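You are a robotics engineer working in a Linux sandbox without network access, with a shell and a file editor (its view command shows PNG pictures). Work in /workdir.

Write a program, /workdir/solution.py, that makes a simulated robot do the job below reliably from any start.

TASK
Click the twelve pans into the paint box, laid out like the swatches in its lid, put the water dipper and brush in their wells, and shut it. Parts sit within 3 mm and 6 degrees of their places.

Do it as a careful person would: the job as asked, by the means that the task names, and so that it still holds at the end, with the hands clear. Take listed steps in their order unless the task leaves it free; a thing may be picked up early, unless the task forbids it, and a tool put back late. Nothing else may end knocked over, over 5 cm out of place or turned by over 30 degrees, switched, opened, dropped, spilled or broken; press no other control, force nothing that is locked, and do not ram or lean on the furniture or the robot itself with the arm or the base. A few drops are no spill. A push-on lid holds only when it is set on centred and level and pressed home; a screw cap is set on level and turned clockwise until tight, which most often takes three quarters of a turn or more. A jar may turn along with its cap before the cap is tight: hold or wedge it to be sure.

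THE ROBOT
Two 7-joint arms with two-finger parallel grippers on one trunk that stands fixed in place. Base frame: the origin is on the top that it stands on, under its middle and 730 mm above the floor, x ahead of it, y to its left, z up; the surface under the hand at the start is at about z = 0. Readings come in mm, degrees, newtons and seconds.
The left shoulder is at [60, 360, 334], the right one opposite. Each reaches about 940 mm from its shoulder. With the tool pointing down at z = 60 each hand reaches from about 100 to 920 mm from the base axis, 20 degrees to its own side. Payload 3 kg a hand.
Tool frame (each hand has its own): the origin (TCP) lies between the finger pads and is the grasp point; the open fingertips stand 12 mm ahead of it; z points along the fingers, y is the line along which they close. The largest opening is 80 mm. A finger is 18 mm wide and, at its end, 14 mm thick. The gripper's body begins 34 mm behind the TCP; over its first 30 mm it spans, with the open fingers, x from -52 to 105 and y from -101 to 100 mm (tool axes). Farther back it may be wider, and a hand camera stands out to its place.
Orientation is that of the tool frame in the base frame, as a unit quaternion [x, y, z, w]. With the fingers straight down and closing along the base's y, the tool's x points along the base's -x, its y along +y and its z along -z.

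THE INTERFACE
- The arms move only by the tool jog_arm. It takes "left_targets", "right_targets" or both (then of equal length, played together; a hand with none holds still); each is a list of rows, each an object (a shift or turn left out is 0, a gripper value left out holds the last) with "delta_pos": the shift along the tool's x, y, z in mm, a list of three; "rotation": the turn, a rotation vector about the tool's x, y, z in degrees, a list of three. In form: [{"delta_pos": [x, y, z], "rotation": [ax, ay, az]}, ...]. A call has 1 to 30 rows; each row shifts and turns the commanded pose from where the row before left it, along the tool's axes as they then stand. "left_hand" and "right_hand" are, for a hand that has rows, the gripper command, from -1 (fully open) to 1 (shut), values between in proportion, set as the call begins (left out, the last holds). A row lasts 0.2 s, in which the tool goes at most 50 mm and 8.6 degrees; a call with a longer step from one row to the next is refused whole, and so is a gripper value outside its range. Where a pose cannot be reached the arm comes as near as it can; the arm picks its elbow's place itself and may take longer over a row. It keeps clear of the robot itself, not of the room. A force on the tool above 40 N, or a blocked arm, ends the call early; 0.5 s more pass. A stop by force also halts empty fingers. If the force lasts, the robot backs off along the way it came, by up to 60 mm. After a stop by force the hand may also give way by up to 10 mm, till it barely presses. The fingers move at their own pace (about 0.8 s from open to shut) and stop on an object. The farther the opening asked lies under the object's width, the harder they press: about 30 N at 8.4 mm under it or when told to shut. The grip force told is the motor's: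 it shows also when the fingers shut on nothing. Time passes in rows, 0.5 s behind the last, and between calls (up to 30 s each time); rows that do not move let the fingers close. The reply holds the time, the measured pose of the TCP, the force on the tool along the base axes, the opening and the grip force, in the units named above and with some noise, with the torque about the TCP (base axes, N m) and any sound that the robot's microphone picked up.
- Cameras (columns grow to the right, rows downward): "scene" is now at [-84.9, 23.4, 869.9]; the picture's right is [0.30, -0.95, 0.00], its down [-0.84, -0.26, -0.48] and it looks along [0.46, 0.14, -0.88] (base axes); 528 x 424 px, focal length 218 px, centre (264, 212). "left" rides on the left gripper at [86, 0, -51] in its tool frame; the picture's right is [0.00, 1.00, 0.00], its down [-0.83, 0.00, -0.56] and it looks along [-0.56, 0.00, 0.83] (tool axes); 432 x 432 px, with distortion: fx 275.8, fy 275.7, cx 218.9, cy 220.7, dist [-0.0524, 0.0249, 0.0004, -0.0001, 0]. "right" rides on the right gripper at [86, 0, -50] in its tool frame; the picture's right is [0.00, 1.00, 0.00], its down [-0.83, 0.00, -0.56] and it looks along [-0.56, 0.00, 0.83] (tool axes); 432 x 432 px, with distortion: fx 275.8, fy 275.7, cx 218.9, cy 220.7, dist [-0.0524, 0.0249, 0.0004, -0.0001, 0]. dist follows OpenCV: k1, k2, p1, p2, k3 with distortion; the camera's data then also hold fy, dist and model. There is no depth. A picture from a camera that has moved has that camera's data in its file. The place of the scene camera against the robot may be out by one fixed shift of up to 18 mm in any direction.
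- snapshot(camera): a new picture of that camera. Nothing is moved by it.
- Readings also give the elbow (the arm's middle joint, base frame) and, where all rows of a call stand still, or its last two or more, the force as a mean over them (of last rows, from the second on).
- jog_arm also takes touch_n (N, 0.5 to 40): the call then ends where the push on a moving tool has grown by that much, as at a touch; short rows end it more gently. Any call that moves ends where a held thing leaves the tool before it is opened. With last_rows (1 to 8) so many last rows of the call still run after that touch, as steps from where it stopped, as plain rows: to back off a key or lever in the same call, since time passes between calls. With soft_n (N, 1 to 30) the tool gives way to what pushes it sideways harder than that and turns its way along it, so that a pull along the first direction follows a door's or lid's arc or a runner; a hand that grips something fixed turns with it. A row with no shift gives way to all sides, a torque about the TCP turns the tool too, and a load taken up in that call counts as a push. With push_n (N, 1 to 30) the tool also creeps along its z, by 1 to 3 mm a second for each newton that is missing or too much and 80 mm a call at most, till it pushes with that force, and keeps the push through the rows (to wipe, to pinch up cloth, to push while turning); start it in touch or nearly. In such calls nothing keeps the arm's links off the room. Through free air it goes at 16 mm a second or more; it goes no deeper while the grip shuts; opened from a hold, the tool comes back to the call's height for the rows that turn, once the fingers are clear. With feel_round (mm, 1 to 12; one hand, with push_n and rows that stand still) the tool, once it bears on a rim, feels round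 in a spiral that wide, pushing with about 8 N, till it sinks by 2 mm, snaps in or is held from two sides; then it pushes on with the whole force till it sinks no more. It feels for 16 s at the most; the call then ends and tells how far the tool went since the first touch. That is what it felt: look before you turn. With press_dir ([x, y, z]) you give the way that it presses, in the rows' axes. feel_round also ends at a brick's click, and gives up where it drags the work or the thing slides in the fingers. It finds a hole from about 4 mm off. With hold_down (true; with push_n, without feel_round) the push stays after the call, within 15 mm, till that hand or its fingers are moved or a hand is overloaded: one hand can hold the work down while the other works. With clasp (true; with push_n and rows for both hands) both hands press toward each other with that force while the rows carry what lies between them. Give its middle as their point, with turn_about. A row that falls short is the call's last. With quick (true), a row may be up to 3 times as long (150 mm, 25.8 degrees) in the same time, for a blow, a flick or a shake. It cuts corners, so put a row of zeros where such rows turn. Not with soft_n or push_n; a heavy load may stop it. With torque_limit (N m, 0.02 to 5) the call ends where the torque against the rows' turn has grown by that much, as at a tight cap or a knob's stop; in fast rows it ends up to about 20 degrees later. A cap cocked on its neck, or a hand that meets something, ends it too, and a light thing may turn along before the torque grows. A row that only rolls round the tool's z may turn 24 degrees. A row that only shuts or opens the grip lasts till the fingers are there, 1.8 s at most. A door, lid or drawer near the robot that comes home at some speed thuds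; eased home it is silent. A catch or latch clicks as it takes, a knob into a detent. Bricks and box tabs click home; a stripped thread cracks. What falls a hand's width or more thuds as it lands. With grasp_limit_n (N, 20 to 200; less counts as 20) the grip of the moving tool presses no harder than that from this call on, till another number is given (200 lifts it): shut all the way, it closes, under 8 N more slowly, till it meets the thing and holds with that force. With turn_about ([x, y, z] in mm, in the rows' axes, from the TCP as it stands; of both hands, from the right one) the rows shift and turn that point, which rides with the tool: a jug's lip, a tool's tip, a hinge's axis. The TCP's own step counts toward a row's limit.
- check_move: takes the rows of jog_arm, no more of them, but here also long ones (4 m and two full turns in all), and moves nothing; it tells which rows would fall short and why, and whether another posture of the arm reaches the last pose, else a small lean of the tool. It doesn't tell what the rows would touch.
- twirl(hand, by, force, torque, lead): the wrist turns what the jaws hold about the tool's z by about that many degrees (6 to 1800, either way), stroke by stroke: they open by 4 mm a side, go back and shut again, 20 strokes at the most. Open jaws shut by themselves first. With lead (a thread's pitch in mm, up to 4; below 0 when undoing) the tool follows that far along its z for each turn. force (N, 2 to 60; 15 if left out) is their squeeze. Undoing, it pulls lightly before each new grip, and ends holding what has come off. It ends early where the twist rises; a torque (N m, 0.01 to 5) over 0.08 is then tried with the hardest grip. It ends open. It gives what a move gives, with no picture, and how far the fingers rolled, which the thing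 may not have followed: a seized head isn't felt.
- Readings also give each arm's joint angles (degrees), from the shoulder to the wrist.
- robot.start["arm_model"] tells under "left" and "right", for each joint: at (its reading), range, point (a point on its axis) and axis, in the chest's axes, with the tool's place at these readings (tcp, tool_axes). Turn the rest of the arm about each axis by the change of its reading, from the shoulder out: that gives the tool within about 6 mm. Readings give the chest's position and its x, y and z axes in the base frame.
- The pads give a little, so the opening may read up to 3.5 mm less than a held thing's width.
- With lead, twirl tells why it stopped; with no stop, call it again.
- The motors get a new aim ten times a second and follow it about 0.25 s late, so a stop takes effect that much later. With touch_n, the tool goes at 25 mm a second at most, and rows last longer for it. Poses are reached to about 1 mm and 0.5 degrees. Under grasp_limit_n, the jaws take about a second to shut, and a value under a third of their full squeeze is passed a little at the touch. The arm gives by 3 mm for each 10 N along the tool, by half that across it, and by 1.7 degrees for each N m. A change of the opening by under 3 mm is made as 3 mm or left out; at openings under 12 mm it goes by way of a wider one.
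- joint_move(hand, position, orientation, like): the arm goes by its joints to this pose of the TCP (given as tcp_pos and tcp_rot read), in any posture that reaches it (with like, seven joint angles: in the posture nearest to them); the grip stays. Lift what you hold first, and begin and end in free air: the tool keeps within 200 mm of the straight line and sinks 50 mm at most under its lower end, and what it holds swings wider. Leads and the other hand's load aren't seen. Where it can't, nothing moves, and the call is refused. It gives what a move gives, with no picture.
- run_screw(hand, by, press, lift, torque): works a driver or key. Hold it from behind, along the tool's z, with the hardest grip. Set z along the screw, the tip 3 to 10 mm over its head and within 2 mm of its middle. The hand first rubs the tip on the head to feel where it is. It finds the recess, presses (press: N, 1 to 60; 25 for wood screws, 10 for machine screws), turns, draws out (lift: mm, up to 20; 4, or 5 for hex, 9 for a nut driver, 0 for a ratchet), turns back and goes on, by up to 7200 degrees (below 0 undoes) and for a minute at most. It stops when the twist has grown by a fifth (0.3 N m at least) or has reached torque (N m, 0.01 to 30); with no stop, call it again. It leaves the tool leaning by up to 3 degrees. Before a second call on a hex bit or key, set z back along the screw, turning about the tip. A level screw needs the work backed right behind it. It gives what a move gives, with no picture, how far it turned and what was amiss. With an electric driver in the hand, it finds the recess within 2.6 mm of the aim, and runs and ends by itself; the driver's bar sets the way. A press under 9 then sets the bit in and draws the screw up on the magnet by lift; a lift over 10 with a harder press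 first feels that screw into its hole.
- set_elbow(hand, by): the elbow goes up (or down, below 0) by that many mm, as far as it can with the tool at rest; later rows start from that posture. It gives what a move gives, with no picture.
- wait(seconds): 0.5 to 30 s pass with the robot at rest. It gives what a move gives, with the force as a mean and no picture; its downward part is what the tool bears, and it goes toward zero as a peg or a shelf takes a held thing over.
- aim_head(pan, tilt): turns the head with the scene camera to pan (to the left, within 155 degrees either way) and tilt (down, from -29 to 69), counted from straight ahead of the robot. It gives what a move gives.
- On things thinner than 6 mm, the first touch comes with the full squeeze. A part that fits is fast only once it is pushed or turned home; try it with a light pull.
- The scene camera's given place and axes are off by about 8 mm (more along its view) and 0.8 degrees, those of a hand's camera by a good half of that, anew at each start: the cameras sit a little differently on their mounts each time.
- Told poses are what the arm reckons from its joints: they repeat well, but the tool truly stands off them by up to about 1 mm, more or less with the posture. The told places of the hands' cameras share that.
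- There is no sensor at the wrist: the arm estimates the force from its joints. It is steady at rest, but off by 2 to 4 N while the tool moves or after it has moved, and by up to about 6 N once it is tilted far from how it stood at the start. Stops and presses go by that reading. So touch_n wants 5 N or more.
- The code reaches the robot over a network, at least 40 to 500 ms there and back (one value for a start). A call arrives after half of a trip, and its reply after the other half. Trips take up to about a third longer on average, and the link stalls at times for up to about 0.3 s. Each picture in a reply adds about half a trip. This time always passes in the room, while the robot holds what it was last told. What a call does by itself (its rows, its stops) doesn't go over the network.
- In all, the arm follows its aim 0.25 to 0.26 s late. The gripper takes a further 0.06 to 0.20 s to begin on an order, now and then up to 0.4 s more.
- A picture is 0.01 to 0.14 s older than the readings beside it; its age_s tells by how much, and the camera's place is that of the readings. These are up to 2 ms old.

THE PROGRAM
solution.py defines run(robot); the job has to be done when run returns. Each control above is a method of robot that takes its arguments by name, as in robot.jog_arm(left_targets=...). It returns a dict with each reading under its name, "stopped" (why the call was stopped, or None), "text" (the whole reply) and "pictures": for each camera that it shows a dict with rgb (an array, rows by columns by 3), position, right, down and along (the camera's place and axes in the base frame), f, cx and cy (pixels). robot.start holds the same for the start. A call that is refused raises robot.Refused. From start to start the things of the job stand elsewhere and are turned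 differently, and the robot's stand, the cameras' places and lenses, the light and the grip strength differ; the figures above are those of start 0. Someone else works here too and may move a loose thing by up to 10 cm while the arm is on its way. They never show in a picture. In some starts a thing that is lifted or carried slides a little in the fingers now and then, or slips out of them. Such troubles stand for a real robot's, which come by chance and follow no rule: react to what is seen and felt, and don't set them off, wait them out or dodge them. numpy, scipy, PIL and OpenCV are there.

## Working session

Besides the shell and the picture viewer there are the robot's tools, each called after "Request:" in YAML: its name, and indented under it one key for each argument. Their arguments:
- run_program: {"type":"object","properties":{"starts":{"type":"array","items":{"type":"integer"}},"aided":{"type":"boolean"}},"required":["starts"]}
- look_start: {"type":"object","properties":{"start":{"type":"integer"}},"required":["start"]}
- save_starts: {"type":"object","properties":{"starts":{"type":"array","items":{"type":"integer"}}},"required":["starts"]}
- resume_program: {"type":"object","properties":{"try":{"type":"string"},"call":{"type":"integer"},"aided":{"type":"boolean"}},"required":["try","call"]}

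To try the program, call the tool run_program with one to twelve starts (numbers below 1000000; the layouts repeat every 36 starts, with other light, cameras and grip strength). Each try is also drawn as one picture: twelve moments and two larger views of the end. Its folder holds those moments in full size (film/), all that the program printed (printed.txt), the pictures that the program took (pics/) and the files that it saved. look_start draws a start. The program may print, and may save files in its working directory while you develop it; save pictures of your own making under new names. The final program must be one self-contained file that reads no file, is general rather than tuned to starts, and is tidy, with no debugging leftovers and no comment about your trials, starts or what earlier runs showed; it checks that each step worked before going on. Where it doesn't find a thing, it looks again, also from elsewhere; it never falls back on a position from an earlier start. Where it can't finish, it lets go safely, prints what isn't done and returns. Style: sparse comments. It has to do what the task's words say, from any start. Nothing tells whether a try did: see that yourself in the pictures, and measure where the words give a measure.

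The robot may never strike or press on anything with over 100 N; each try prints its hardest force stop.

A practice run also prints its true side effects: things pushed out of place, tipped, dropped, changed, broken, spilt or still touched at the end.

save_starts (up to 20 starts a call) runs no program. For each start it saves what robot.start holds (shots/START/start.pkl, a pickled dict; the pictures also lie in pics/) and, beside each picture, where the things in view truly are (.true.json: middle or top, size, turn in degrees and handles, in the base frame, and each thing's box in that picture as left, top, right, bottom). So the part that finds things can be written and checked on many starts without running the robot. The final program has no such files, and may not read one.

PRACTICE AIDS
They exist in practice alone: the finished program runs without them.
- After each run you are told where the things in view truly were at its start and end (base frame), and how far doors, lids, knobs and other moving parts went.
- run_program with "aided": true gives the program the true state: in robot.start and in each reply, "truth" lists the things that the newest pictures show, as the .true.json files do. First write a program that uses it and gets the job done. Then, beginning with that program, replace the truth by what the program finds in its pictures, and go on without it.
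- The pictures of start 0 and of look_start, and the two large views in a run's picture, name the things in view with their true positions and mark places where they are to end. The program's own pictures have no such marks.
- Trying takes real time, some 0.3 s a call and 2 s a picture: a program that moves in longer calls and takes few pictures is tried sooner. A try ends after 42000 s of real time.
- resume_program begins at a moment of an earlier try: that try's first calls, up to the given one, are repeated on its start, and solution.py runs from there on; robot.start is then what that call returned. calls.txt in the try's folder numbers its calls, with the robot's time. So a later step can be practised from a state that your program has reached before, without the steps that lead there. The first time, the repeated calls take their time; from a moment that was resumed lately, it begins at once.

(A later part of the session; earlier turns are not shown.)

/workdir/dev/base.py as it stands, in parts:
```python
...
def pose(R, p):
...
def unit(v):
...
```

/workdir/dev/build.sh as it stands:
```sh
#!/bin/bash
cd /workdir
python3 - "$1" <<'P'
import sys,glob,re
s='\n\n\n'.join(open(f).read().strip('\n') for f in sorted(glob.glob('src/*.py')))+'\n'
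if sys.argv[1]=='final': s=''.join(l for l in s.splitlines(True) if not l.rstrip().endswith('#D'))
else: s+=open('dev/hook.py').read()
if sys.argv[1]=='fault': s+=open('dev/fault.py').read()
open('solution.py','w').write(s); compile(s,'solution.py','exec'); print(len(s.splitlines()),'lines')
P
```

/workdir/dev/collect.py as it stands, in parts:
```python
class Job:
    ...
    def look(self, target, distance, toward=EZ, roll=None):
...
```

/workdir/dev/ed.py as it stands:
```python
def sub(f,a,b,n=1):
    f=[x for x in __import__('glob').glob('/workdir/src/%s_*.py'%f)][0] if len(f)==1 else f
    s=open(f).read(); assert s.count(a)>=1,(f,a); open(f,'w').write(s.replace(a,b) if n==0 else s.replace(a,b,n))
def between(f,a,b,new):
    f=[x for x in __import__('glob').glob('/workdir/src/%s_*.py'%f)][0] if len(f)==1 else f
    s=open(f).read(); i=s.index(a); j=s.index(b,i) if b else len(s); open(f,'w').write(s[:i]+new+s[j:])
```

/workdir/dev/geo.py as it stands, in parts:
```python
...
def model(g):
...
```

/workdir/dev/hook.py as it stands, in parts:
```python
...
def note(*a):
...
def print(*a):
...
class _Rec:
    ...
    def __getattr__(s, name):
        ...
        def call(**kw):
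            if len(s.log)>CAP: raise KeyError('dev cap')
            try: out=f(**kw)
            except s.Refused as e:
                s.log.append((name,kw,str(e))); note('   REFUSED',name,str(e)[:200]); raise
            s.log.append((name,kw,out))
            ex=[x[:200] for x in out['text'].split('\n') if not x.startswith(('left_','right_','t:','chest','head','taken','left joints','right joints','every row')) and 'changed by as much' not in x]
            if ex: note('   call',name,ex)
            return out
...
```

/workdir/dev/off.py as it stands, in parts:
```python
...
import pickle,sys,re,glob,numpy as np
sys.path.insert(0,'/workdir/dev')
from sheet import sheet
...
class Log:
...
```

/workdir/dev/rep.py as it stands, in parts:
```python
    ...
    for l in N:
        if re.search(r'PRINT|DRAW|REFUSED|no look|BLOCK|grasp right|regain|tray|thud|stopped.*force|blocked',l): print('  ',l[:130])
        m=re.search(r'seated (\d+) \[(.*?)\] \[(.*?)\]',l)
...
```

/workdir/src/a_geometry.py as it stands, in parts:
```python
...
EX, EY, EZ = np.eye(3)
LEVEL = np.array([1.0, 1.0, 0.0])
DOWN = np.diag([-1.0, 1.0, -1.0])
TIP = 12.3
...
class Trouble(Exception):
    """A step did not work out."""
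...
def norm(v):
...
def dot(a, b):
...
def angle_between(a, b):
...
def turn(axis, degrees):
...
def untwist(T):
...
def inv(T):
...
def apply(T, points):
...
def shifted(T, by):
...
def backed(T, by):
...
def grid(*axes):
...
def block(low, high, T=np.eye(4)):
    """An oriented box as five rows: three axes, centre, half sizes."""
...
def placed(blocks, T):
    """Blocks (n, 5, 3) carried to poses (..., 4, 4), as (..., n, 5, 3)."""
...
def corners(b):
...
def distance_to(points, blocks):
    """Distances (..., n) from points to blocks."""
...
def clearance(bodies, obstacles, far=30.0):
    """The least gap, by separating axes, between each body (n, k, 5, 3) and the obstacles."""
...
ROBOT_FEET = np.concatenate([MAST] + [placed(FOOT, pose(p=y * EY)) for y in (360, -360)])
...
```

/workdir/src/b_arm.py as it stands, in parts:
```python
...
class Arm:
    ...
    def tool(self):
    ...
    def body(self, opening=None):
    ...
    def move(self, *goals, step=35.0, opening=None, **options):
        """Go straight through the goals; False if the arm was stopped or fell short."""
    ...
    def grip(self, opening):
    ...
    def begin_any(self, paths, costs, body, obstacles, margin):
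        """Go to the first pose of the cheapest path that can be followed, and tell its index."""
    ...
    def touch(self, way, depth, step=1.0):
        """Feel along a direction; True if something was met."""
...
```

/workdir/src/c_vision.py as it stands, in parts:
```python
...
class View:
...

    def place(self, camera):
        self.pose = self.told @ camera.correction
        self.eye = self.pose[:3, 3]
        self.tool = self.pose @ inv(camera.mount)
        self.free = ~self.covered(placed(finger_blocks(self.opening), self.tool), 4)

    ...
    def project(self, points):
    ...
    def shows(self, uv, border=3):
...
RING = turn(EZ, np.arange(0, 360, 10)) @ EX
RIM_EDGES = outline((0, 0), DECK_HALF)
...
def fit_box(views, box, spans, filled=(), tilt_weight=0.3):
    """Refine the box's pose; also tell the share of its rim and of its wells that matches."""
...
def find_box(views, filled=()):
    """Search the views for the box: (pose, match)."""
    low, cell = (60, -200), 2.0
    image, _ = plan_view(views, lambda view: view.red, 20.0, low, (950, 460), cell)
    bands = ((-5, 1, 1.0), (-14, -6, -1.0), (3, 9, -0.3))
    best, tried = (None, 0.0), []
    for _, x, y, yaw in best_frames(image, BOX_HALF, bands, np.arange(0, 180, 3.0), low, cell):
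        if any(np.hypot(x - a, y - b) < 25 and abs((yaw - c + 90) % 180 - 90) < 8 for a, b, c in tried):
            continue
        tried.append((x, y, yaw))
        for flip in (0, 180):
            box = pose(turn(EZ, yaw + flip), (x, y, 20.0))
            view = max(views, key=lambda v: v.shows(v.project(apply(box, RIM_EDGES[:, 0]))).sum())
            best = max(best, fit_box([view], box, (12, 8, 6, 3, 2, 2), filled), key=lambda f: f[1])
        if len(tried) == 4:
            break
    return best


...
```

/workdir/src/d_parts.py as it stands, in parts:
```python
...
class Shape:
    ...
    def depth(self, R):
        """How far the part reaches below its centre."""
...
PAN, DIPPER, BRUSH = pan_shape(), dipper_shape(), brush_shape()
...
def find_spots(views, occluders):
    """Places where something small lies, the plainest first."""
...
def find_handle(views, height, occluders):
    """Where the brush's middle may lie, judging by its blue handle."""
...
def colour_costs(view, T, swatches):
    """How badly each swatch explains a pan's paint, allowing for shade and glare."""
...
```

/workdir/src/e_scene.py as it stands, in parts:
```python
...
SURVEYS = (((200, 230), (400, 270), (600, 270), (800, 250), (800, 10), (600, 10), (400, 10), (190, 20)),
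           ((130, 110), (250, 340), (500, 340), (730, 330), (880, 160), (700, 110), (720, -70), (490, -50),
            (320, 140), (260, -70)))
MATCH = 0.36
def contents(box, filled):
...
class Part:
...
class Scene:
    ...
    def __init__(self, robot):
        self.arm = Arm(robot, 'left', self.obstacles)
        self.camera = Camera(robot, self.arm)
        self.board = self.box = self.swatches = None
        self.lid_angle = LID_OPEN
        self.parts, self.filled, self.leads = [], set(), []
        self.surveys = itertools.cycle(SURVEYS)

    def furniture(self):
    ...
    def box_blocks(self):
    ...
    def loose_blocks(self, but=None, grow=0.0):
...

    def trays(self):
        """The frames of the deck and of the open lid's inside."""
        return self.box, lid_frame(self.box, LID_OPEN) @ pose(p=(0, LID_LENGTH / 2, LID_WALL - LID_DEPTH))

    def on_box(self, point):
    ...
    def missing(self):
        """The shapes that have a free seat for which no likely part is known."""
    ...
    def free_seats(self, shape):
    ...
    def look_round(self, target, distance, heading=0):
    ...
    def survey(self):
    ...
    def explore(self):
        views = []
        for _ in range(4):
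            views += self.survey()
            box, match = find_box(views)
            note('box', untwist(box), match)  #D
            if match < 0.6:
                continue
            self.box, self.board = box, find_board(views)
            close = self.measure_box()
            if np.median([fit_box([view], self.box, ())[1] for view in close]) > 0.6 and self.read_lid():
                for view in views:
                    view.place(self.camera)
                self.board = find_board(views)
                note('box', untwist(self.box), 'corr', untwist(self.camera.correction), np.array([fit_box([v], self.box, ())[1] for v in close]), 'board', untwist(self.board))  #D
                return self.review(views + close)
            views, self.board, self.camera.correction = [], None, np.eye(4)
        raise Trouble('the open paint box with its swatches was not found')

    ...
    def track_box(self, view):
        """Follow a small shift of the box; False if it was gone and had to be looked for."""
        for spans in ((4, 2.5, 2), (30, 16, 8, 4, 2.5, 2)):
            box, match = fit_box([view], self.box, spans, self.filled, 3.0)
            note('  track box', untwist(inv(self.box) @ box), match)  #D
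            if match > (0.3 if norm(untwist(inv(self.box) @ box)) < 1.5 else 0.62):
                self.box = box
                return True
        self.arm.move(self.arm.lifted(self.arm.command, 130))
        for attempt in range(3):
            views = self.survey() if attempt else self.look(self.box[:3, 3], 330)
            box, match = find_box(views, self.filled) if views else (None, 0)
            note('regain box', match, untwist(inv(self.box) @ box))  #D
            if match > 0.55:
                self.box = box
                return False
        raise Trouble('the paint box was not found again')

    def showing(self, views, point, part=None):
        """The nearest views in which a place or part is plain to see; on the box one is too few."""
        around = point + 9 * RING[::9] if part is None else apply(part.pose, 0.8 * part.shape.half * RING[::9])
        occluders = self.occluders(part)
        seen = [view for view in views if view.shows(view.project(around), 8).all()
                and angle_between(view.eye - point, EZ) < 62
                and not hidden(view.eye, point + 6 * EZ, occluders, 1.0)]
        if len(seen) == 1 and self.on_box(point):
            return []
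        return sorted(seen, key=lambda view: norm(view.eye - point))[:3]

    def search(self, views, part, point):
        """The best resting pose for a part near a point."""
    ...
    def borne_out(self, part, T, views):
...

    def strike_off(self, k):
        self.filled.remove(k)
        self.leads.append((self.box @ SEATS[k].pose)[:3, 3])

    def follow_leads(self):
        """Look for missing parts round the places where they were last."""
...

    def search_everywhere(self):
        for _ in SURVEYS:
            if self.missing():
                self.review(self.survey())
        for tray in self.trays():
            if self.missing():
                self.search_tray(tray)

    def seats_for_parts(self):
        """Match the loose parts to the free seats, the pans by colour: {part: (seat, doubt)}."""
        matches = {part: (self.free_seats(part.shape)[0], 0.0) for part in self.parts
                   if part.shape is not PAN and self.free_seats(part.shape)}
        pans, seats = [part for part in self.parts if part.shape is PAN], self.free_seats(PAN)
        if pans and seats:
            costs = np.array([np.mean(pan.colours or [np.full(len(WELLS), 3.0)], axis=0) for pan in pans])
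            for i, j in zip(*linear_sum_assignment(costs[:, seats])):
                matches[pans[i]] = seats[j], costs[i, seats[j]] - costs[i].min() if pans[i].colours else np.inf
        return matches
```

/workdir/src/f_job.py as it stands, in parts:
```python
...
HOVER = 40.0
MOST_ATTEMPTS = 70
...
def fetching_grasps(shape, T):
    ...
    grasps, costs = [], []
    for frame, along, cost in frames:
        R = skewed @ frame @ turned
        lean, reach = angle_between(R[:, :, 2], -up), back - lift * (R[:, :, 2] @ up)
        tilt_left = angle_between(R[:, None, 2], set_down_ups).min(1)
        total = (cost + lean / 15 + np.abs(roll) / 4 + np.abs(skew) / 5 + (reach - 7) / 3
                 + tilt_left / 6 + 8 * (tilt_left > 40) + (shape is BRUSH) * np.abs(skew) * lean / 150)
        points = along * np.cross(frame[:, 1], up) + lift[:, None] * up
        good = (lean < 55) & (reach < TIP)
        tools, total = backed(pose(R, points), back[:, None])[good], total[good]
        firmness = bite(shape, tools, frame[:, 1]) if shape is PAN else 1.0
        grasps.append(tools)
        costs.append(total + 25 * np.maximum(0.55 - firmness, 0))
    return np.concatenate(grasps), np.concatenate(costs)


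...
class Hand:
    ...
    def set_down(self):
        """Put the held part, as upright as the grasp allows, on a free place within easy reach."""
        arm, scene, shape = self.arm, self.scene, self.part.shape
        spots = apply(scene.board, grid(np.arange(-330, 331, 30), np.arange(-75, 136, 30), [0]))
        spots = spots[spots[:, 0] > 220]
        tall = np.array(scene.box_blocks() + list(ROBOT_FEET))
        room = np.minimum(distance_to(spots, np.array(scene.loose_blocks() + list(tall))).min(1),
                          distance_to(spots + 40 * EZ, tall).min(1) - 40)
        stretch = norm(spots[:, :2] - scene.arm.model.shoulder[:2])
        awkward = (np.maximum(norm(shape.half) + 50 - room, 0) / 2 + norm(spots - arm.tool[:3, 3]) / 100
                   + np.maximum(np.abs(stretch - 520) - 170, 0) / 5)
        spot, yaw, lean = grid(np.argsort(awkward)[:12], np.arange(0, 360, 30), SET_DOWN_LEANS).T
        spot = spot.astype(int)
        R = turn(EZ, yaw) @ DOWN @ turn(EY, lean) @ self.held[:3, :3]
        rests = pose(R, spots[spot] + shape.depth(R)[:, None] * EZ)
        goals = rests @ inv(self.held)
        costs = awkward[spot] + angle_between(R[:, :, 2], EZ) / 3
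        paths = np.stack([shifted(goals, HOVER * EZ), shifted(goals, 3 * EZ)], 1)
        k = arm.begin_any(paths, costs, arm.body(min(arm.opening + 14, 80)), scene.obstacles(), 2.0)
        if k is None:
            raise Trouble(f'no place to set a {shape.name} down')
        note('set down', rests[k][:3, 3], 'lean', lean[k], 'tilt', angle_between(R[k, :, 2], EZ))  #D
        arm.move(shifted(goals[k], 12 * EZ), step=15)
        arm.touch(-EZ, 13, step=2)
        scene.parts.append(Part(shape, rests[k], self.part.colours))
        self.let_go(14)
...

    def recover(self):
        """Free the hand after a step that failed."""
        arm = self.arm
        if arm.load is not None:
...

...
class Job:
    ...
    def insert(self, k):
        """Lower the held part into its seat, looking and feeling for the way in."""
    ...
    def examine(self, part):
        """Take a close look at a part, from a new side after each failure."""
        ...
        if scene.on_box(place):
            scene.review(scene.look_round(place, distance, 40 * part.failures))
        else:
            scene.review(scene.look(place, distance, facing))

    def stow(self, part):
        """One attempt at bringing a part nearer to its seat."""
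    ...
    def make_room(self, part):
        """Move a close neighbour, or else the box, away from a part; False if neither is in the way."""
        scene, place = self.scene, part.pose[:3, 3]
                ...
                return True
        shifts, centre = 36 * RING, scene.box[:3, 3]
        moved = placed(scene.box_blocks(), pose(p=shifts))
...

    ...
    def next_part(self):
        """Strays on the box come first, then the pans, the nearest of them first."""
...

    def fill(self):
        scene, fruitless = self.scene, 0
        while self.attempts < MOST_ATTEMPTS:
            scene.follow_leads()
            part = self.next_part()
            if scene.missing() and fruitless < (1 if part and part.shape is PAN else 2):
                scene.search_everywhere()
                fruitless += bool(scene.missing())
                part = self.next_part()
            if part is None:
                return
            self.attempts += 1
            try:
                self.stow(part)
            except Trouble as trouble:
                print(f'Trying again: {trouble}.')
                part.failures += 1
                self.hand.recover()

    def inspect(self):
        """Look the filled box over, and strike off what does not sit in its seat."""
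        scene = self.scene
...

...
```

```bash
cd /workdir && grep -v " press \|track box\|above\|hover\|  top \|  touch\|  held\|  seated\|  place\|heard: snap\|direct\|gripped 29" runs/018_start8/notes.txt | sed 's/np.float64//g; s/array//g' | cut -c1-190 | grep -v "STOW pan [0-9]* 0.00" | head -90; grep -n "place pan" runs/018_start7/notes.txt | awk -F'[][]' '$2>=149 && $2<=247' | cut -c1-100 | head -40
```

```text
[25] box [457.35 106.77  26.24  -0.03  -0.55 179.61] 0.96
[48] box [449.95 100.01  22.02  -0.06   0.38 179.97] corr [-7.04  4.43  3.31 -0.56  0.01 -0.31] [0.96 0.96 0.96 0.96 0.96 0.96] board [450.  10.   8.   0.   0.   0.]
[53] grasp left FETCH [   0.     -1.81    9.26 -119.27 -119.27  -15.7 ] cost 15.30 lean 14.99 [ 35.   11.6   6.8 152.2  22.5  27.7  29.9]
[59]   gripped 18.40 19.00 [-0.05 -0.01  0.02]
[62] set down [240.   55.   14.5] lean 15.00 tilt 0.01
[83] FAULT drop pan [-72.71  33.44  62.8 ] [522.6  66.8  85. ]
[86] PRINT Trying again: the part slipped out of the fingers.
[110] tray [(([523.,  66.,  28.]), 165, (0.59)), (([522.,  65.,  29.]), 92, (0.46)), (([523.,  65.,  29.]), 91, (0.45)), (([434.,  55.,  22.]), 88, (0.57)), (([444., 164.,  12.]), 72, (0.2))
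[119] tray []
[277] grasp left FETCH [   4.26    0.     10.55   -0.   -142.5    -0.  ] cost 16.07 lean 37.50 [ 19.3  10.2   6.1 160.2  23.4  45.7   8.1]
[283]   gripped 0.00 30.00 [-0.08  0.37 -0.33]
[285] PRINT Trying again: the fingers missed a pan.
[292] grasp left FETCH [ -4.26  -0.    10.55 170.45  -0.    57.86] cost 16.07 lean 37.50 [ 30.5   6.   13.4 168.3 -27.   43.4  -2.1]
[302] set down [240.    55.    14.78] lean 39.00 tilt 1.49
[322] FAULT box belief moved
[332] regain box 0.85 [-48.12  46.04   1.56   0.03  -0.37  11.72]
[362] grasp left FETCH [ -4.95   0.     4.95 166.3   -0.    68.88] cost 12.60 lean 9.00 [  5.3  31.1  10.2 122.1   7.5  24.7 -84.1]
[372] set down [240.    55.    17.12] lean 27.00 tilt 17.84
[393] FAULT drop pan [-121.7   -92.76   70.46] [572.5 192.7  91.9]
[396] PRINT Trying again: the part slipped out of the fingers.
[406] grasp left FETCH [  0.     0.     7.   127.28 127.28  -0.  ] cost 14.00 lean 0.00 [  5.3  28.3  11.4 127.7 -12.8  24.9 -60.4]
[412]   gripped 18.40 19.00 [ 0.48  0.26 -0.12]
[416] set down [240.    55.    15.29] lean 3.00 tilt 3.03
[526] grasp left FETCH [ -0.    -4.42   8.91  95.85 -95.85  47.27] cost 19.58 lean 27.50 [ 55.7   2.5   8.9 169.9 -21.   34.7  -4.4]
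[532]   gripped 18.60 19.00 [-0.18 -0.08  0.06]
[535] set down [240.    55.    16.41] lean 45.00 tilt 7.54
[557] FAULT drop pan [-129.85  -41.33   49.2 ] [579.7 141.3  71. ]
[560] PRINT Trying again: the part slipped out of the fingers.
[642] grasp left FETCH [   4.26    0.     10.55   -0.   -142.5    -0.  ] cost 16.07 lean 37.49 [ 19.2  55.7   5.7  83.8  56.6   9.5 105.5]
[653] set down [690.    85.    14.77] lean 39.00 tilt 1.58
[700] grasp left FETCH [ -4.95  -0.     9.95 166.3   -0.    68.88] cost 16.18 lean 44.99 [ 42.    9.6  14.7 164.3  42.7  47.7   8.9]
[710] set down [240.    55.    14.51] lean 45.00 tilt 0.02
[758] grasp left FETCH [   1.81    0.      9.26   -0.   -165.     -0.  ] cost 13.81 lean 15.01 [ 23.4   4.7   3.  166.2  19.8  22.8  12.4]
[767] set down [240.    55.    14.58] lean 15.00 tilt 0.32
[811] STOW dipper 12 0.00 [109.24  49.56  16.4 ] 0 t 1014.70
[819]   gripped 32.40 34.00 [ 0.15 -0.09 -0.03]
[823] FAULT drop dipper [70.61  0.51 83.56] [380.6  99.3 105.4]
[826] PRINT Trying again: the part slipped out of the fingers.
[852] tray [(([381.,  99.,  30.]), 177, (0.58)), (([381.,  99.,  30.]), 176, (0.57)), (([514.,  56.,  32.]), 90, (0.37)), (([433.,  55.,  39.]), 83, (0.51)), (([434.,  57.,  37.]), 71, (0.46
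[861] STOW dipper 12 0.00 [381.13  98.8   30.13] 0 t 1112.60
[869]   gripped 33.20 34.00 [0.09 0.09 0.14]
[886] STOW brush 13 0.00 [699.01 -50.41  13.58] 0 t 1145.30
[894]   gripped 11.90 12.50 [-0.52  0.18  0.79]
[900] FAULT drop brush [ -7.22 -92.51  47.49] [457.5 191.9  69.1]
[903] PRINT Trying again: the part slipped out of the fingers.
[920] STOW brush 13 0.00 [443.84 192.16   5.76] 0 t 1191.50
[920] PRINT Trying again: no way to take hold of a brush.
[925] STOW brush 13 0.00 [444.01 191.83   6.32] 0 t 1209.30
[927] grasp left FETCH [  38.     -1.46   11.84 -168.      0.      0.  ] cost 30.69 lean 12.00 [-20.7  15.6  41.3 160.4  13.1   4.    5.6]
[933]    call jog_arm ['stops so far: 1, the hardest at 43 N', 'stopped in row 1 (left hand): the force on the tool passed its limit at 43 N (the readings are from after the stop); the comma
[933]   gripped 0.00 12.50 [0.54 0.01 2.84]
[934]    call jog_arm ['stops so far: 1, the hardest at 43 N']
[935]    call jog_arm ['stops so far: 1, the hardest at 43 N']
[935] PRINT Trying again: the fingers missed a brush.
[936]    call jog_arm ['stops so far: 1, the hardest at 43 N']
[937]    call jog_arm ['stops so far: 1, the hardest at 43 N']
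[938]    call joint_move ['stops so far: 1, the hardest at 43 N']
[939]    call wait ['stops so far: 1, the hardest at 43 N']
[940] STOW brush 13 0.00 [444.63 186.42   5.4 ] 0 t 1235.60
[941]    call joint_move ['stops so far: 1, the hardest at 43 N']
[943]    call wait ['stops so far: 1, the hardest at 43 N']
[944] DRAW BOX [ -0. -36.   0.] 3
[945]    call jog_arm ['stops so far: 1, the hardest at 43 N']
[946]    call jog_arm ['stops so far: 1, the hardest at 43 N']
[947]    call jog_arm ['stops so far: 1, the hardest at 43 N']
[948]    call jog_arm ['stops so far: 1, the hardest at 43 N']
[949]    call jog_arm ['stops so far: 1, the hardest at 43 N']
[950]    call jog_arm ['stops so far: 1, the hardest at 43 N']
[951]    call jog_arm ['stops so far: 1, the hardest at 43 N']
[952]    call jog_arm ['stops so far: 1, the hardest at 43 N']
[953]    call jog_arm ['stops so far: 1, the hardest at 43 N']
[954]    call jog_arm ['stops so far: 1, the hardest at 43 N']
[955]    call jog_arm ['stops so far: 1, the hardest at 43 N']
[956]    call jog_arm ['stops so far: 1, the hardest at 43 N']
[957]    call jog_arm ['stops so far: 1, the hardest at 43 N']
[958]    call jog_arm ['stops so far: 1, the hardest at 43 N']
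[959]    call jog_arm ['stops so far: 1, the hardest at 43 N']
[960]    call jog_arm ['stops so far: 1, the hardest at 43 N']
[961]    call jog_arm ['stops so far: 1, the hardest at 43 N']
[962]    call jog_arm ['stops so far: 1, the hardest at 43 N']
[963]    call jog_arm ['stops so far: 1, the hardest at 43 N']
[964]    call jog_arm ['stops so far: 1, the hardest at 43 N']
[965]    call jog_arm ['stops so far: 1, the hardest at 43 N']
[966]    call jog_arm ['stops so far: 1, the hardest at 43 N']
[967]    call jog_arm ['stops so far: 1, the hardest at 43 N']
[968]    call jog_arm ['stops so far: 1, the hardest at 43 N']
[969]    call wait ['stops so far: 1, the hardest at 43 N']
[970] PRINT Trying again: a brush had to be freed first.
[971]    call jog_arm ['stops so far: 1, the hardest at 43 N']
[972]    call jog_arm ['stops so far: 1, the hardest at 43 N']
40:[154]   place pan [624.53 323.53   6.5 ] tilt 0 ev 60 m 0.11 1 0
42:[163]   place pan [328.85 286.5    6.18] tilt 0 ev 293 m 0.65 1 3
43:[163]   place pan [313.72 337.99   6.38] tilt 0 ev 295 m 0.72 1 3
44:[163]   place pan [677.48 258.52   6.29] tilt 0 ev 298 m 0.72 1 3
45:[163]   place pan [794.76 137.65  14.51] tilt 180 ev 15 m 0.18 1 0
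46:[163]   place pan [522.61 307.77   6.28] tilt 0 ev 470 m 0.78 3 3
48:[172]   place pan [486.7  121.56  26.6 ] tilt 14 ev 236 m 0.83 3 0
49:[172]   place pan [533.68 104.39  22.51] tilt 167 ev 93 m 0.56 3 0
50:[172]   place pan [509.67 104.19  23.79] tilt 180 ev 65 m 0.58 3 0
51:[172]   place pan [509.67 104.19  23.79] tilt 180 ev 65 m 0.58 3 0
52:[172]   place pan [556.35 156.02  21.75] tilt 167 ev 53 m 0.43 3 0
53:[172]   place pan [602.87 155.78  23.82] tilt 180 ev 33 m 0.45 3 0
54:[172]   place pan [554.59 104.    23.83] tilt 180 ev 48 m 0.43 3 0
55:[172]   place pan [554.64 103.73  24.2 ] tilt 169 ev 58 m 0.49 3 0
56:[172]   place pan [599.34 103.97  23.92] tilt 180 ev 60 m 0.38 3 0
58:[196]   place pan [835.94 231.99  11.74] tilt 24 ev 383 m 0.75 2 3
59:[196]   place pan [711.13 378.93   6.45] tilt 0 ev 429 m 0.63 2 3
60:[196]   place pan [246.83 129.12  14.39] tilt 0 ev 528 m 0.81 3 3
61:[196]   place pan [178.74 131.04  14.3 ] tilt 0 ev 530 m 0.92 2 3
62:[196]   place pan [328.82 286.39   6.22] tilt 0 ev 289 m 0.66 1 3
63:[196]   place pan [313.73 337.82   6.42] tilt 0 ev 390 m 0.75 2 3
64:[196]   place pan [677.59 258.35   6.3 ] tilt 0 ev 330 m 0.62 2 3
65:[196]   place pan [864.97 105.88  14.23] tilt 0 ev 386 m 0.85 1 3
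66:[196]   place pan [522.25 307.77   6.  ] tilt 0 ev 362 m 0.80 1 3
68:[196]   place pan [486.75 121.57  26.78] tilt 13 ev 431 m 0.80 3 3
69:[196]   place pan [539.95  97.62  40.47] tilt 15 ev 74 m 0.46 2 0
70:[196]   place pan [623.91 324.25   6.33] tilt 0 ev 149 m 0.53 2 0
71:[196]   place pan [794.95 138.78  14.36] tilt 0 ev 243 m 0.80 3 0
72:[196]   place pan [ 677.82 -153.58   13.53] tilt 30 ev 5 m 0.29 1 0
73:[196]   place pan [941.65  71.51  21.78] tilt 58 ev 34 m 0.38 1 0
74:[207]   place pan [522.3  307.74   6.05] tilt 0 ev 366 m 0.76 1 3
75:[207]   place pan [486.85 121.57  26.77] tilt 14 ev 461 m 0.80 3 3
76:[207]   place pan [532.12 103.31  23.75] tilt 180 ev 58 m 0.52 3 0
82:[225]   place pan [246.97 128.89  14.3 ] tilt 0 ev 383 m 0.82 1 3
83:[225]   place pan [340.24 104.56  14.51] tilt 0 ev 110 m 0.89 1 0
90:[247]   place pan [677.53 258.45   6.32] tilt 0 ev 283 m 0.69 1 3
91:[247]   place pan [623.98 323.93   6.14] tilt 0 ev 256 m 0.63 1 2
```

```bash
cd /workdir && cat > /tmp/e.py <<'E'
import sys; sys.path.insert(0,'/workdir/dev')
from ed import *
between('c','''        for flip in (0, 180):
            box = pose(turn(EZ, yaw + flip)''','''        if len(tried) == 4''','''        boxes = pose(turn(EZ, [yaw, yaw + 180]), (x, y, 20.0))
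        rim = apply(boxes[0], RIM_EDGES[:, 0])
        shown = [view.shows(view.project(rim)).mean() for view in views]
        for box, i in itertools.product(boxes, np.argsort(shown)[-3:]):
            if shown[i] > 0.4:
                best = max(best, fit_box([views[i]], box, (12, 8, 6, 3, 2, 2), filled), key=lambda f: f[1])
''')
sub('e',"note('box', untwist(box), match)","note('box', box is not None and untwist(box), match)")
sub('e',"            if match < 0.6:\n                continue","            if match < 0.5:\n                continue")
sub('e',"note('regain box', match, untwist(inv(self.box) @ box))","note('regain box', match, box is not None and untwist(inv(self.box) @ box))")
sub('e',"box, match = find_box(views, self.filled) if views else (None, 0)","box, match = find_box(views, self.filled)")
sub('e','''    def showing(''','''    def check_box(self):
        for view in self.look(self.box[:3, 3], 210):
            self.track_box(view)

    def showing(''')
between('e','    def place(self','    def strike_off','''    def place(self, part, views, point, least=25):
        """Fit a part to new views, and to its earlier ones if it has lain still; False if it is not there."""
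        fit = self.search(views + part.views, part, point)
        moved = part.views and not all(self.borne_out(part, fit.pose, some) for some in (views, part.views))
        if moved:
            fit = self.search(views, part, point)
        if fit.match > 0.28 or part.pose is not None: note('  place', part.shape.name, fit.pose[:3, 3], 'tilt %.0f ev %.0f m %.2f' % (angle_between(fit.pose[:3, 2], EZ), *fit[1:]), len(views), len(part.views))  #D
        if fit.match < MATCH or fit.evidence < least * len(views):
            return False
        if moved:
            part.views, part.colours = [], []
        part.pose, part.views = fit.pose, (views + part.views)[:3]
        if part.shape is PAN:
            part.colours += [colour_costs(view, part.pose, self.swatches) for view in views
                             if angle_between(view.eye - part.pose[:3, 3], part.pose[:3, 2]) < 68]
        return True

    def discover(self, views, point, shapes, wary=True):
        """List a new part near a point; wells and swatches look much like pans, so they ask for more."""
        seen = self.showing(views, point)
        if not seen or any(distance_to(point, b[None]) < 5 for b in self.loose_blocks()):
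            return
        least = 45 if wary and self.on_box(point) else 25
        for part in map(Part, shapes):
            if self.free_seats(part.shape) and self.place(part, seen, point, least):
                others = np.array(self.loose_blocks() + contents(self.box, self.filled) + list(ROBOT_FEET))
                if clearance(part.shape.block(part.pose)[None, None], others)[0] > -3.5:
                    return self.parts.append(part)

    def review(self, views, sought=None):
        """Bring the list of loose parts up to date; one view tells only of the sought part that it is gone."""
        if not views:
            return
        for part in list(self.parts):
            seen = self.showing(views, part.pose[:3, 3], part)
            if seen and not self.place(part, seen, part.pose[:3, 3]) and (part is sought or len(seen) > 1):
                self.parts.remove(part)
                self.leads.append(part.pose[:3, 3])
        fixed = list(ROBOT_FEET) + self.box_blocks()
        if BRUSH in self.missing():
            for point in find_handle(views, 13.0, fixed):
                self.discover(views, point, [BRUSH])
        for _, xy in find_spots(views, fixed):
            self.discover(views, np.r_[xy, 13.0], [PAN, DIPPER])

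    def search_tray(self, tray, wary=True):
        """Look for a part that has come to lie on the deck or in the lid."""
        views = self.look_round(tray[:3, 3], 190, next(self.headings))
        if BRUSH in self.missing():
            for point in find_handle(views, tray[2, 3] + 9, ()):
                self.discover(views, point, [BRUSH])
        finds = []
        for shape in set(self.missing()) - {BRUSH}:
            for point in apply(tray, grid(np.linspace(-98, 98, 14), np.linspace(-68, 68, 10), [9])):
                seen = self.showing(views, point)
                if seen:
                    finds.append((self.search(seen, Part(shape), point), shape))
        note('tray', *['%s %.0f %.2f;' % (f.pose[:3, 3].round(), f.evidence, f.match) for f, _ in sorted(finds, key=lambda find: -find[0].evidence)[:5]])  #D
        for fit, shape in sorted(finds, key=lambda find: -find[0].evidence):
            if shape in self.missing() and fit.match > MATCH and fit.evidence > 50:
                self.discover(views, fit.pose[:3, 3], [shape], wary)

''')
sub('e',"        self.surveys = itertools.cycle(SURVEYS)\n","        self.surveys, self.headings = itertools.cycle(SURVEYS), itertools.count(0, 40)\n")
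between('e','    def search_everywhere','    def seats_for_parts','''    def search_everywhere(self, wary):
        self.check_box()
        for _ in SURVEYS:
            if self.missing():
                self.review(self.survey())
        for tray in self.trays():
            if self.missing():
                self.search_tray(tray, wary)

''')
sub('f','scene.review(scene.look_round(place, distance, 40 * part.failures))','scene.review(scene.look_round(place, distance, next(scene.headings)), part)')
sub('f','scene.review(scene.look(place, distance, facing))','scene.review(scene.look(place, distance, facing), part)')
between('f','    def fill(self):','    def inspect','''    def fill(self):
        scene, fruitless = self.scene, 0
        while self.attempts < MOST_ATTEMPTS:
            scene.follow_leads()
            part = self.next_part()
            if scene.missing() and fruitless < (1 if part and part.shape is PAN else 3):
                scene.search_everywhere(wary=fruitless == 0)
                fruitless += bool(scene.missing()) or fruitless > 0
                part = self.next_part()
            if part is None:
                return
            self.attempts += 1
            try:
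                self.stow(part)
            except Trouble as trouble:
                print(f'Trying again: {trouble}.')
                part.failures += 1
                self.hand.recover()
                scene.check_box()

''')
sub('f','''        good = (lean < 55) & (reach < TIP)''','''        good = (lean < 55) & (reach < TIP - (shape is BRUSH) * (2 + np.abs(roll) / 9))''')
sub('f','''    def recover(self):''','''    def drag(self, part):
        """Bear on a part with shut fingertips and draw it toward more room; False if there is no way."""
        arm, shape, centre = self.arm, part.shape, part.pose[:3, 3]
        obstacles, shifts = self.scene.obstacles(part), 32 * RING[::3]
        walls = np.array([b for b in np.r_[obstacles, ROBOT_FEET] if corners(b)[:, 2].max() > centre[2]])
        now, soon, then = (clearance(placed([shape.block(part.pose)], pose(p=share * shifts)), walls, 60.0)
                           for share in (0, 0.3, 1))
        gain = then - now + (stretch_beyond_ease(centre) - stretch_beyond_ease(centre + shifts)) / 2
        ways = np.flatnonzero((gain > 8) & (np.minimum(soon, then) > np.minimum(now - 0.5, 2)))
        if len(ways) == 0:
            return False
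        way, yaw, lean = grid(ways, np.arange(0, 360, 20), (0, -20, 20, -40, 40, -55)).T
        way, R = way.astype(int), turn(EZ, yaw) @ DOWN @ turn(EY, lean)
        edge = TIP * R[:, :, 2] - 9 * np.sign(lean)[:, None] * R[:, :, 0]
        goals = pose(R, centre + shape.depth(part.pose[:3, :3]) * EZ - edge)
        paths = np.stack([backed(goals, HOVER), goals, shifted(goals, shifts[way])], 1)
        arm.grip(0)
        k = arm.begin_any(paths, np.abs(lean) / 10 - gain[way] / 2, arm.body(), obstacles, 1.0)
        if k is None:
            return False
        note('DRAG', shape.name, centre, shifts[way[k]], 'lean', lean[k], 'gain', gain[way[k]])  #D
        arm.move(backed(shifted(goals[k], 4 * EZ), 6), shifted(goals[k], 4 * EZ), step=12)
        arm.touch(-EZ, 10, step=1.5)
        arm.move(shifted(arm.command, -EZ), shifted(arm.command, shifts[way[k]] - EZ), step=4)
        note('  dragged', arm.tool[:3, 3] - goals[k, :3, 3], arm.force)  #D
        arm.move(shifted(arm.command, 5 * EZ), backed(shifted(arm.command, 5 * EZ), HOVER), step=12)
        arm.grip(80)
        return True

    def recover(self):''')
sub('f','''        stretch = norm(spots[:, :2] - scene.arm.model.shoulder[:2])
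''','')
sub('f','''np.maximum(np.abs(stretch - 520) - 170, 0) / 5)''','''scene.out_of_the_way(spots) / 5)''')
sub('f','(stretch_beyond_ease(centre) - stretch_beyond_ease(centre + shifts)) / 2','(scene.out_of_the_way(centre) - scene.out_of_the_way(centre + shifts)) / 2')
sub('f','''        arm, shape, centre = self.arm, part.shape, part.pose[:3, 3]
        obstacles, shifts = self.scene.obstacles(part)''','''        arm, scene, shape, centre = self.arm, self.scene, part.shape, part.pose[:3, 3]
        obstacles, shifts = scene.obstacles(part)''')
sub('e','''    def trays(self):''','''    def out_of_the_way(self, points):
        """How far points lie outside the ring in which the left hand works with ease."""
        return np.maximum(np.abs(norm((points - self.arm.model.shoulder) * LEVEL) - 520) - 170, 0)

    def trays(self):''')
sub('f','''        """Move a close neighbour, or else the box, away from a part; False if neither is in the way."""''','''        """Take a close neighbour away, drag the part, or slide the box; False if none of it would help."""''')
sub('f','''        shifts, centre = 36 * RING''','''        if part.failures % 3 and self.hand.drag(part):
            return True
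        shifts, centre = 36 * RING''')
sub('dev/hook.py',"'every row'","'every row','stops so far'")
E
python3 /tmp/e.py; dev/build.sh dev; cat > /tmp/b4.py <<'E'
import sys; sys.path.insert(0,'/workdir/dev')
from off import *
for run in ('018_start4','018_start5'):
    g=Log(run); V=[g.view(i) for i in g.snaps[:8]]; b,m=find_box(V); print(untwist(b),m)
print(find_box(V[3:5]))
R=DOWN@turn(EY,30); print(R[:,0],R[:,2])
E
python3 /tmp/b4.py; python3 -c "
import sys; sys.path.insert(0,'/workdir/dev')
from off import *
print(find_box([]))"
```

```text
1957 lines
[ 449.13   99.44   26.71   -0.06   -0.53 -179.62] 0.944954128440367
[456.27  98.93  26.81  -0.78   0.53 179.88] 0.9464285714285714
(array([[ -0.  ,   1.  ,  -0.  , 714.73],
       [ -1.  ,  -0.  ,   0.03, 323.65],
       [  0.03,   0.  ,   1.  ,  21.66],
       [  0.  ,   0.  ,   0.  ,   1.  ]]), np.float64(0.22972972972972974))
[-0.87  0.    0.5 ] [-0.5   0.   -0.87]
(None, 0.0)
```

```bash
cd /workdir && cat > dev/dragtest.py <<'E'

def _fill(self):
    sc=self.scene; rng=np.random.default_rng(1); orig=sc.out_of_the_way
    todo=sorted([p for p in sc.parts if p.shape is PAN],key=lambda p:-orig(p.pose[:3,3]))[:4]+[p for p in sc.parts if p.shape is not PAN]
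    for p in todo:
        self.examine(p); c=p.pose[:3,3].copy()
        if p.shape is BRUSH: d=p.pose[:3,1]; sc.out_of_the_way=lambda x:-dot(x,d)
        elif orig(c)<15: d=unit(np.r_[rng.normal(size=2),0]); sc.out_of_the_way=lambda x:-dot(x,d)
        ok=self.hand.drag(p); sc.out_of_the_way=orig
        sc.review(sc.look(c,200),p)
        near=min((q for q in sc.parts if q.shape is p.shape),key=lambda q:norm(q.pose[:3,3]-c))
        note('RESULT',ok,p.shape.name,c,near.pose[:3,3]-c,angle_between(near.pose[:3,2],EZ))
    raise Trouble('test over')
Job.fill=_fill
E
sed -i "s|^if sys.argv\[1\]=='fault'.*|if sys.argv[1] not in('dev','final'): s+=open('dev/%s.py'%sys.argv[1]).read()|" dev/build.sh; dev/build.sh dragtest
```

```text
1971 lines
```

Request:
run_program:
  starts: [0,19]
  aided: true

```text
start 0: the program ran to its end; ended at 194 s after 126 calls; force stops 0; side effects: none; picture: runs/019_start0/film.png
truly, at the start (base frame, mm): paint box middle [441.0, 216.0, 12.0], turned 39.0 degrees; water dipper middle [148.0, -27.0, 17.0], turned 91.0 degrees; watercolor brush middle [724.0, -17.0, 14.0], turned 162.0 degrees; yellow paint pan middle [290.0, 146.0, 15.0], turned 162.0 degrees; orange paint pan middle [199.0, 102.0, 15.0], turned 10.0 degrees; red paint pan middle [222.0, 334.0, 7.0], turned -132.0 degrees; pink paint pan middle [603.0, 298.0, 7.0], turned -158.0 degrees; purple paint pan middle [85.0, 193.0, 10.0], turned -91.0 degrees; blue paint pan middle [627.0, 251.0, 7.0], turned 180.0 degrees; teal paint pan middle [113.0, 97.0, 15.0], turned -111.0 degrees; green paint pan middle [615.0, 198.0, 7.0], turned 86.0 degrees; beige paint pan middle [812.0, 299.0, 7.0], turned 156.0 degrees; brown paint pan middle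 [625.0, 151.0, 15.0], turned -27.0 degrees; gray paint pan middle [725.0, 311.0, 7.0], turned -67.0 degrees; black paint pan middle [476.0, 56.0, 15.0], turned -20.0 degrees; green project board middle [450.0, 10.0, 4.0], turned -180.0 degrees
truly, at the end (base frame, mm): paint box middle [441.0, 216.0, 12.0], turned 39.0 degrees; water dipper middle [163.0, -3.0, 17.0], turned 91.0 degrees; watercolor brush middle [718.0, -24.0, 14.0], turned 162.0 degrees; yellow paint pan middle [290.0, 146.0, 15.0], turned 162.0 degrees; orange paint pan middle [199.0, 102.0, 15.0], turned 10.0 degrees; red paint pan middle [222.0, 334.0, 7.0], turned -132.0 degrees; purple paint pan middle [106.0, 184.0, 10.0], turned -100.0 degrees; teal paint pan middle [113.0, 97.0, 15.0], turned -111.0 degrees; green paint pan middle [615.0, 198.0, 7.0], turned 86.0 degrees; beige paint pan middle [812.0, 299.0, 7.0], turned 156.0 degrees; brown paint pan middle [625.0, 151.0, 15.0], turned -27.0 degrees; black paint pan middle [476.0, 56.0, 15.0], turned -20.0 degrees; green project board middle [450.0, 10.0, 4.0], turned -180.0 degrees; paint box leaflet middle [543.0, -298.0, 133.0], turned 179.0 degrees
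truly, parts that move: paint box lid turns from 0 (shut) to 150 (open) degrees: 150 at the start, 150 to 150 on the way, 150 at the end
Stopped: test over.
Not done: 12 pan not in place, 1 dipper not in place, 1 brush not in place, lid not shut.
cpu 36 s, wall 209 s, 127 calls, 27 pictures

start 19: the program ran to its end; ended at 231 s after 131 calls; force stops 0; side effects: none; picture: runs/019_start19/film.png
truly, at the start (base frame, mm): paint box middle [550.0, 150.0, 15.0], turned -180.0 degrees; water dipper middle [246.0, 21.0, 17.0], turned 143.0 degrees; watercolor brush middle [761.0, 84.0, 14.0], turned -151.0 degrees; yellow paint pan middle [421.0, 148.0, 15.0], turned -151.0 degrees; orange paint pan middle [235.0, 147.0, 15.0], turned -35.0 degrees; red paint pan middle [329.0, 381.0, 7.0], turned -75.0 degrees; pink paint pan middle [575.0, 384.0, 7.0], turned -43.0 degrees; purple paint pan middle [330.0, 204.0, 15.0], turned 102.0 degrees; blue paint pan middle [554.0, 280.0, 7.0], turned -35.0 degrees; teal paint pan middle [211.0, 195.0, 15.0], turned 137.0 degrees; green paint pan middle [754.0, 200.0, 15.0], turned 91.0 degrees; beige paint pan middle [926.0, 246.0, 10.0], turned 68.0 degrees; brown paint pan middle [658.0, 279.0, 7.0], turned 137.0 degrees; gray paint pan middle [836.0, 236.0, 11.0], turned -47.0 degrees; black paint pan middle [480.0, 273.0, 7.0], turned -170.0 degrees; paint box lid middle [550.0, 15.0, 46.0], turned to 150.0 degrees (shut 0.0, open 150.0)
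truly, at the end (base frame, mm): paint box middle [550.0, 150.0, 15.0], turned -180.0 degrees; water dipper middle [260.0, 43.0, 17.0], turned 143.0 degrees; watercolor brush middle [774.0, 62.0, 14.0], turned -151.0 degrees; yellow paint pan middle [421.0, 148.0, 15.0], turned -151.0 degrees; orange paint pan middle [235.0, 147.0, 15.0], turned -35.0 degrees; red paint pan middle [357.0, 381.0, 7.0], turned -75.0 degrees; purple paint pan middle [330.0, 204.0, 15.0], turned 102.0 degrees; blue paint pan middle [554.0, 280.0, 7.0], turned -35.0 degrees; teal paint pan middle [186.0, 209.0, 15.0], turned 136.0 degrees; green paint pan middle [754.0, 200.0, 15.0], turned 91.0 degrees; beige paint pan middle [926.0, 246.0, 10.0], turned 68.0 degrees; brown paint pan middle [658.0, 279.0, 7.0], turned 137.0 degrees; gray paint pan middle [837.0, 237.0, 11.0], turned -47.0 degrees; black paint pan middle [480.0, 273.0, 7.0], turned -170.0 degrees; paint box lid middle [550.0, 15.0, 46.0], turned to 150.0 degrees (shut 0.0, open 150.0); green project board middle [550.0, 60.0, 4.0], turned -180.0 degrees
truly, parts that move: paint box lid turns from 0 (shut) to 150 (open) degrees: 150 at the start, 150 to 150 on the way, 150 at the end
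Stopped: test over.
Not done: 12 pan not in place, 1 dipper not in place, 1 brush not in place, lid not shut.
cpu 33 s, wall 243 s, 132 calls, 27 pictures
```

```bash
cd /workdir && grep -h "DRAG\|dragged\|RESULT\|call\|REFUSED" runs/019_start*/notes.txt | cut -c1-170
```

```text
[60] RESULT False pan [222.3  334.42   6.62] [ 0.1   0.02 -0.02] 0.00
[69] DRAG pan [ 85.59 192.27   9.58] [ 27.71 -16.     0.  ] lean 40.00 gain 8.47
[72]   dragged [ 26.9  -15.39  -0.09] [-2.4  2.6  7.2]
[77] RESULT True pan [ 85.59 192.27   9.58] [20.63 -8.39 -0.06] 90.00
[87] RESULT False pan [113.59  97.19  14.2 ] [ 0.02 -0.06  0.17] 0.00
[94] RESULT False pan [812.23 299.75   6.87] [-0.03  0.1   0.01] 0.00
[100] DRAG brush [725.89 -16.17  13.44] [-16.   -27.71   0.  ] lean 0.00 gain 15.64
[103]   dragged [-16.29 -28.03   0.24] [-0.1  0.1  1.4]
[108] RESULT True brush [725.89 -16.17  13.44] [-6.55 -7.72 -0.02] 0.00
[116] DRAG dipper [149.   -27.11  16.49] [16.   27.71  0.  ] lean 0.00 gain 21.09
[119]   dragged [16.1  28.41  0.31] [-1.9 -0.1  4.2]
[124] RESULT True dipper [149.   -27.11  16.49] [14.82 24.66  0.02] 0.00
[126]    call jog_arm ['left hand out of reach, approached as far as the arm can: row 1 (row 1: the arm would meet the other arm; short by 6.0 mm and 0.0 degrees)']
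[126] PRINT cpu 36 s, wall 209 s, 127 calls, 27 pictures
[56] RESULT False pan [925.98 244.92   9.52] [ 0.02 -0.01  0.01] 90.00
[63] DRAG pan [211.28 195.48  14.24] [-27.71  16.     0.  ] lean 40.00 gain 16.01
[66]   dragged [-27.18  15.5    0.16] [1.  2.3 3.5]
[71] RESULT True pan [211.28 195.48  14.24] [-25.65  14.06   0.22] 0.00
[77] DRAG pan [836.43 236.1   10.51] [-16.    27.71   0.  ] lean 0.00 gain 16.69
[80]   dragged [-15.23  27.8   -1.85] [-1.9  1.3 -1.7]
[85] RESULT True pan [836.43 236.1   10.51] [0.17 0.16 0.46] 18.90
[91] DRAG pan [329.51 381.29   6.69] [32.  0.  0.] lean 20.00 gain 15.96
[94]   dragged [32.94  0.01 -0.33] [-4.   2.3  4.4]
[99] RESULT True pan [329.51 381.29   6.69] [27.49  0.06 -0.22] 0.00
[105] DRAG brush [761.87  84.28  13.76] [ 16.   -27.71   0.  ] lean 0.00 gain 32.11
[108]   dragged [ 16.33 -28.18   0.24] [-1.8  5.1  2. ]
[113] RESULT True brush [761.87  84.28  13.76] [ 12.99 -22.64  -0.35] 0.01
[121] DRAG dipper [246.34  21.    16.54] [16.   27.71  0.  ] lean 0.00 gain 15.87
[124]   dragged [15.36 27.1  -0.04] [-1.3 -0.5  3. ]
[129] RESULT True dipper [246.34  21.    16.54] [14.49 22.73  4.06] 13.37
[131] PRINT cpu 33 s, wall 243 s, 132 calls, 27 pictures
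```

```bash
cd /workdir && cat > /tmp/e.py <<'E'
import sys; sys.path.insert(0,'/workdir/dev')
from ed import *
sub('f','''        arm.touch(-EZ, 10, step=1.5)
        arm.move(shifted(arm.command, -EZ), shifted(arm.command, shifts[way[k]] - EZ), step=4)
''','''        arm.touch(-EZ, 12, step=1.5)
        bearing = shifted(arm.command, -2 * EZ)
        arm.move(bearing, shifted(bearing, shifts[way[k]]), step=4)
''')
sub('f','arm.move(shifted(arm.command, 5 * EZ), backed(shifted(arm.command, 5 * EZ), HOVER), step=12)','arm.move(shifted(arm.command, 7 * EZ), backed(shifted(arm.command, 7 * EZ), HOVER), step=12)')
sub('dev/rep.py','PRINT|DRAW|','PRINT|DRAW|DRAG|FAULT|')
E
python3 /tmp/e.py; dev/build.sh dev
```

```text
1958 lines
```

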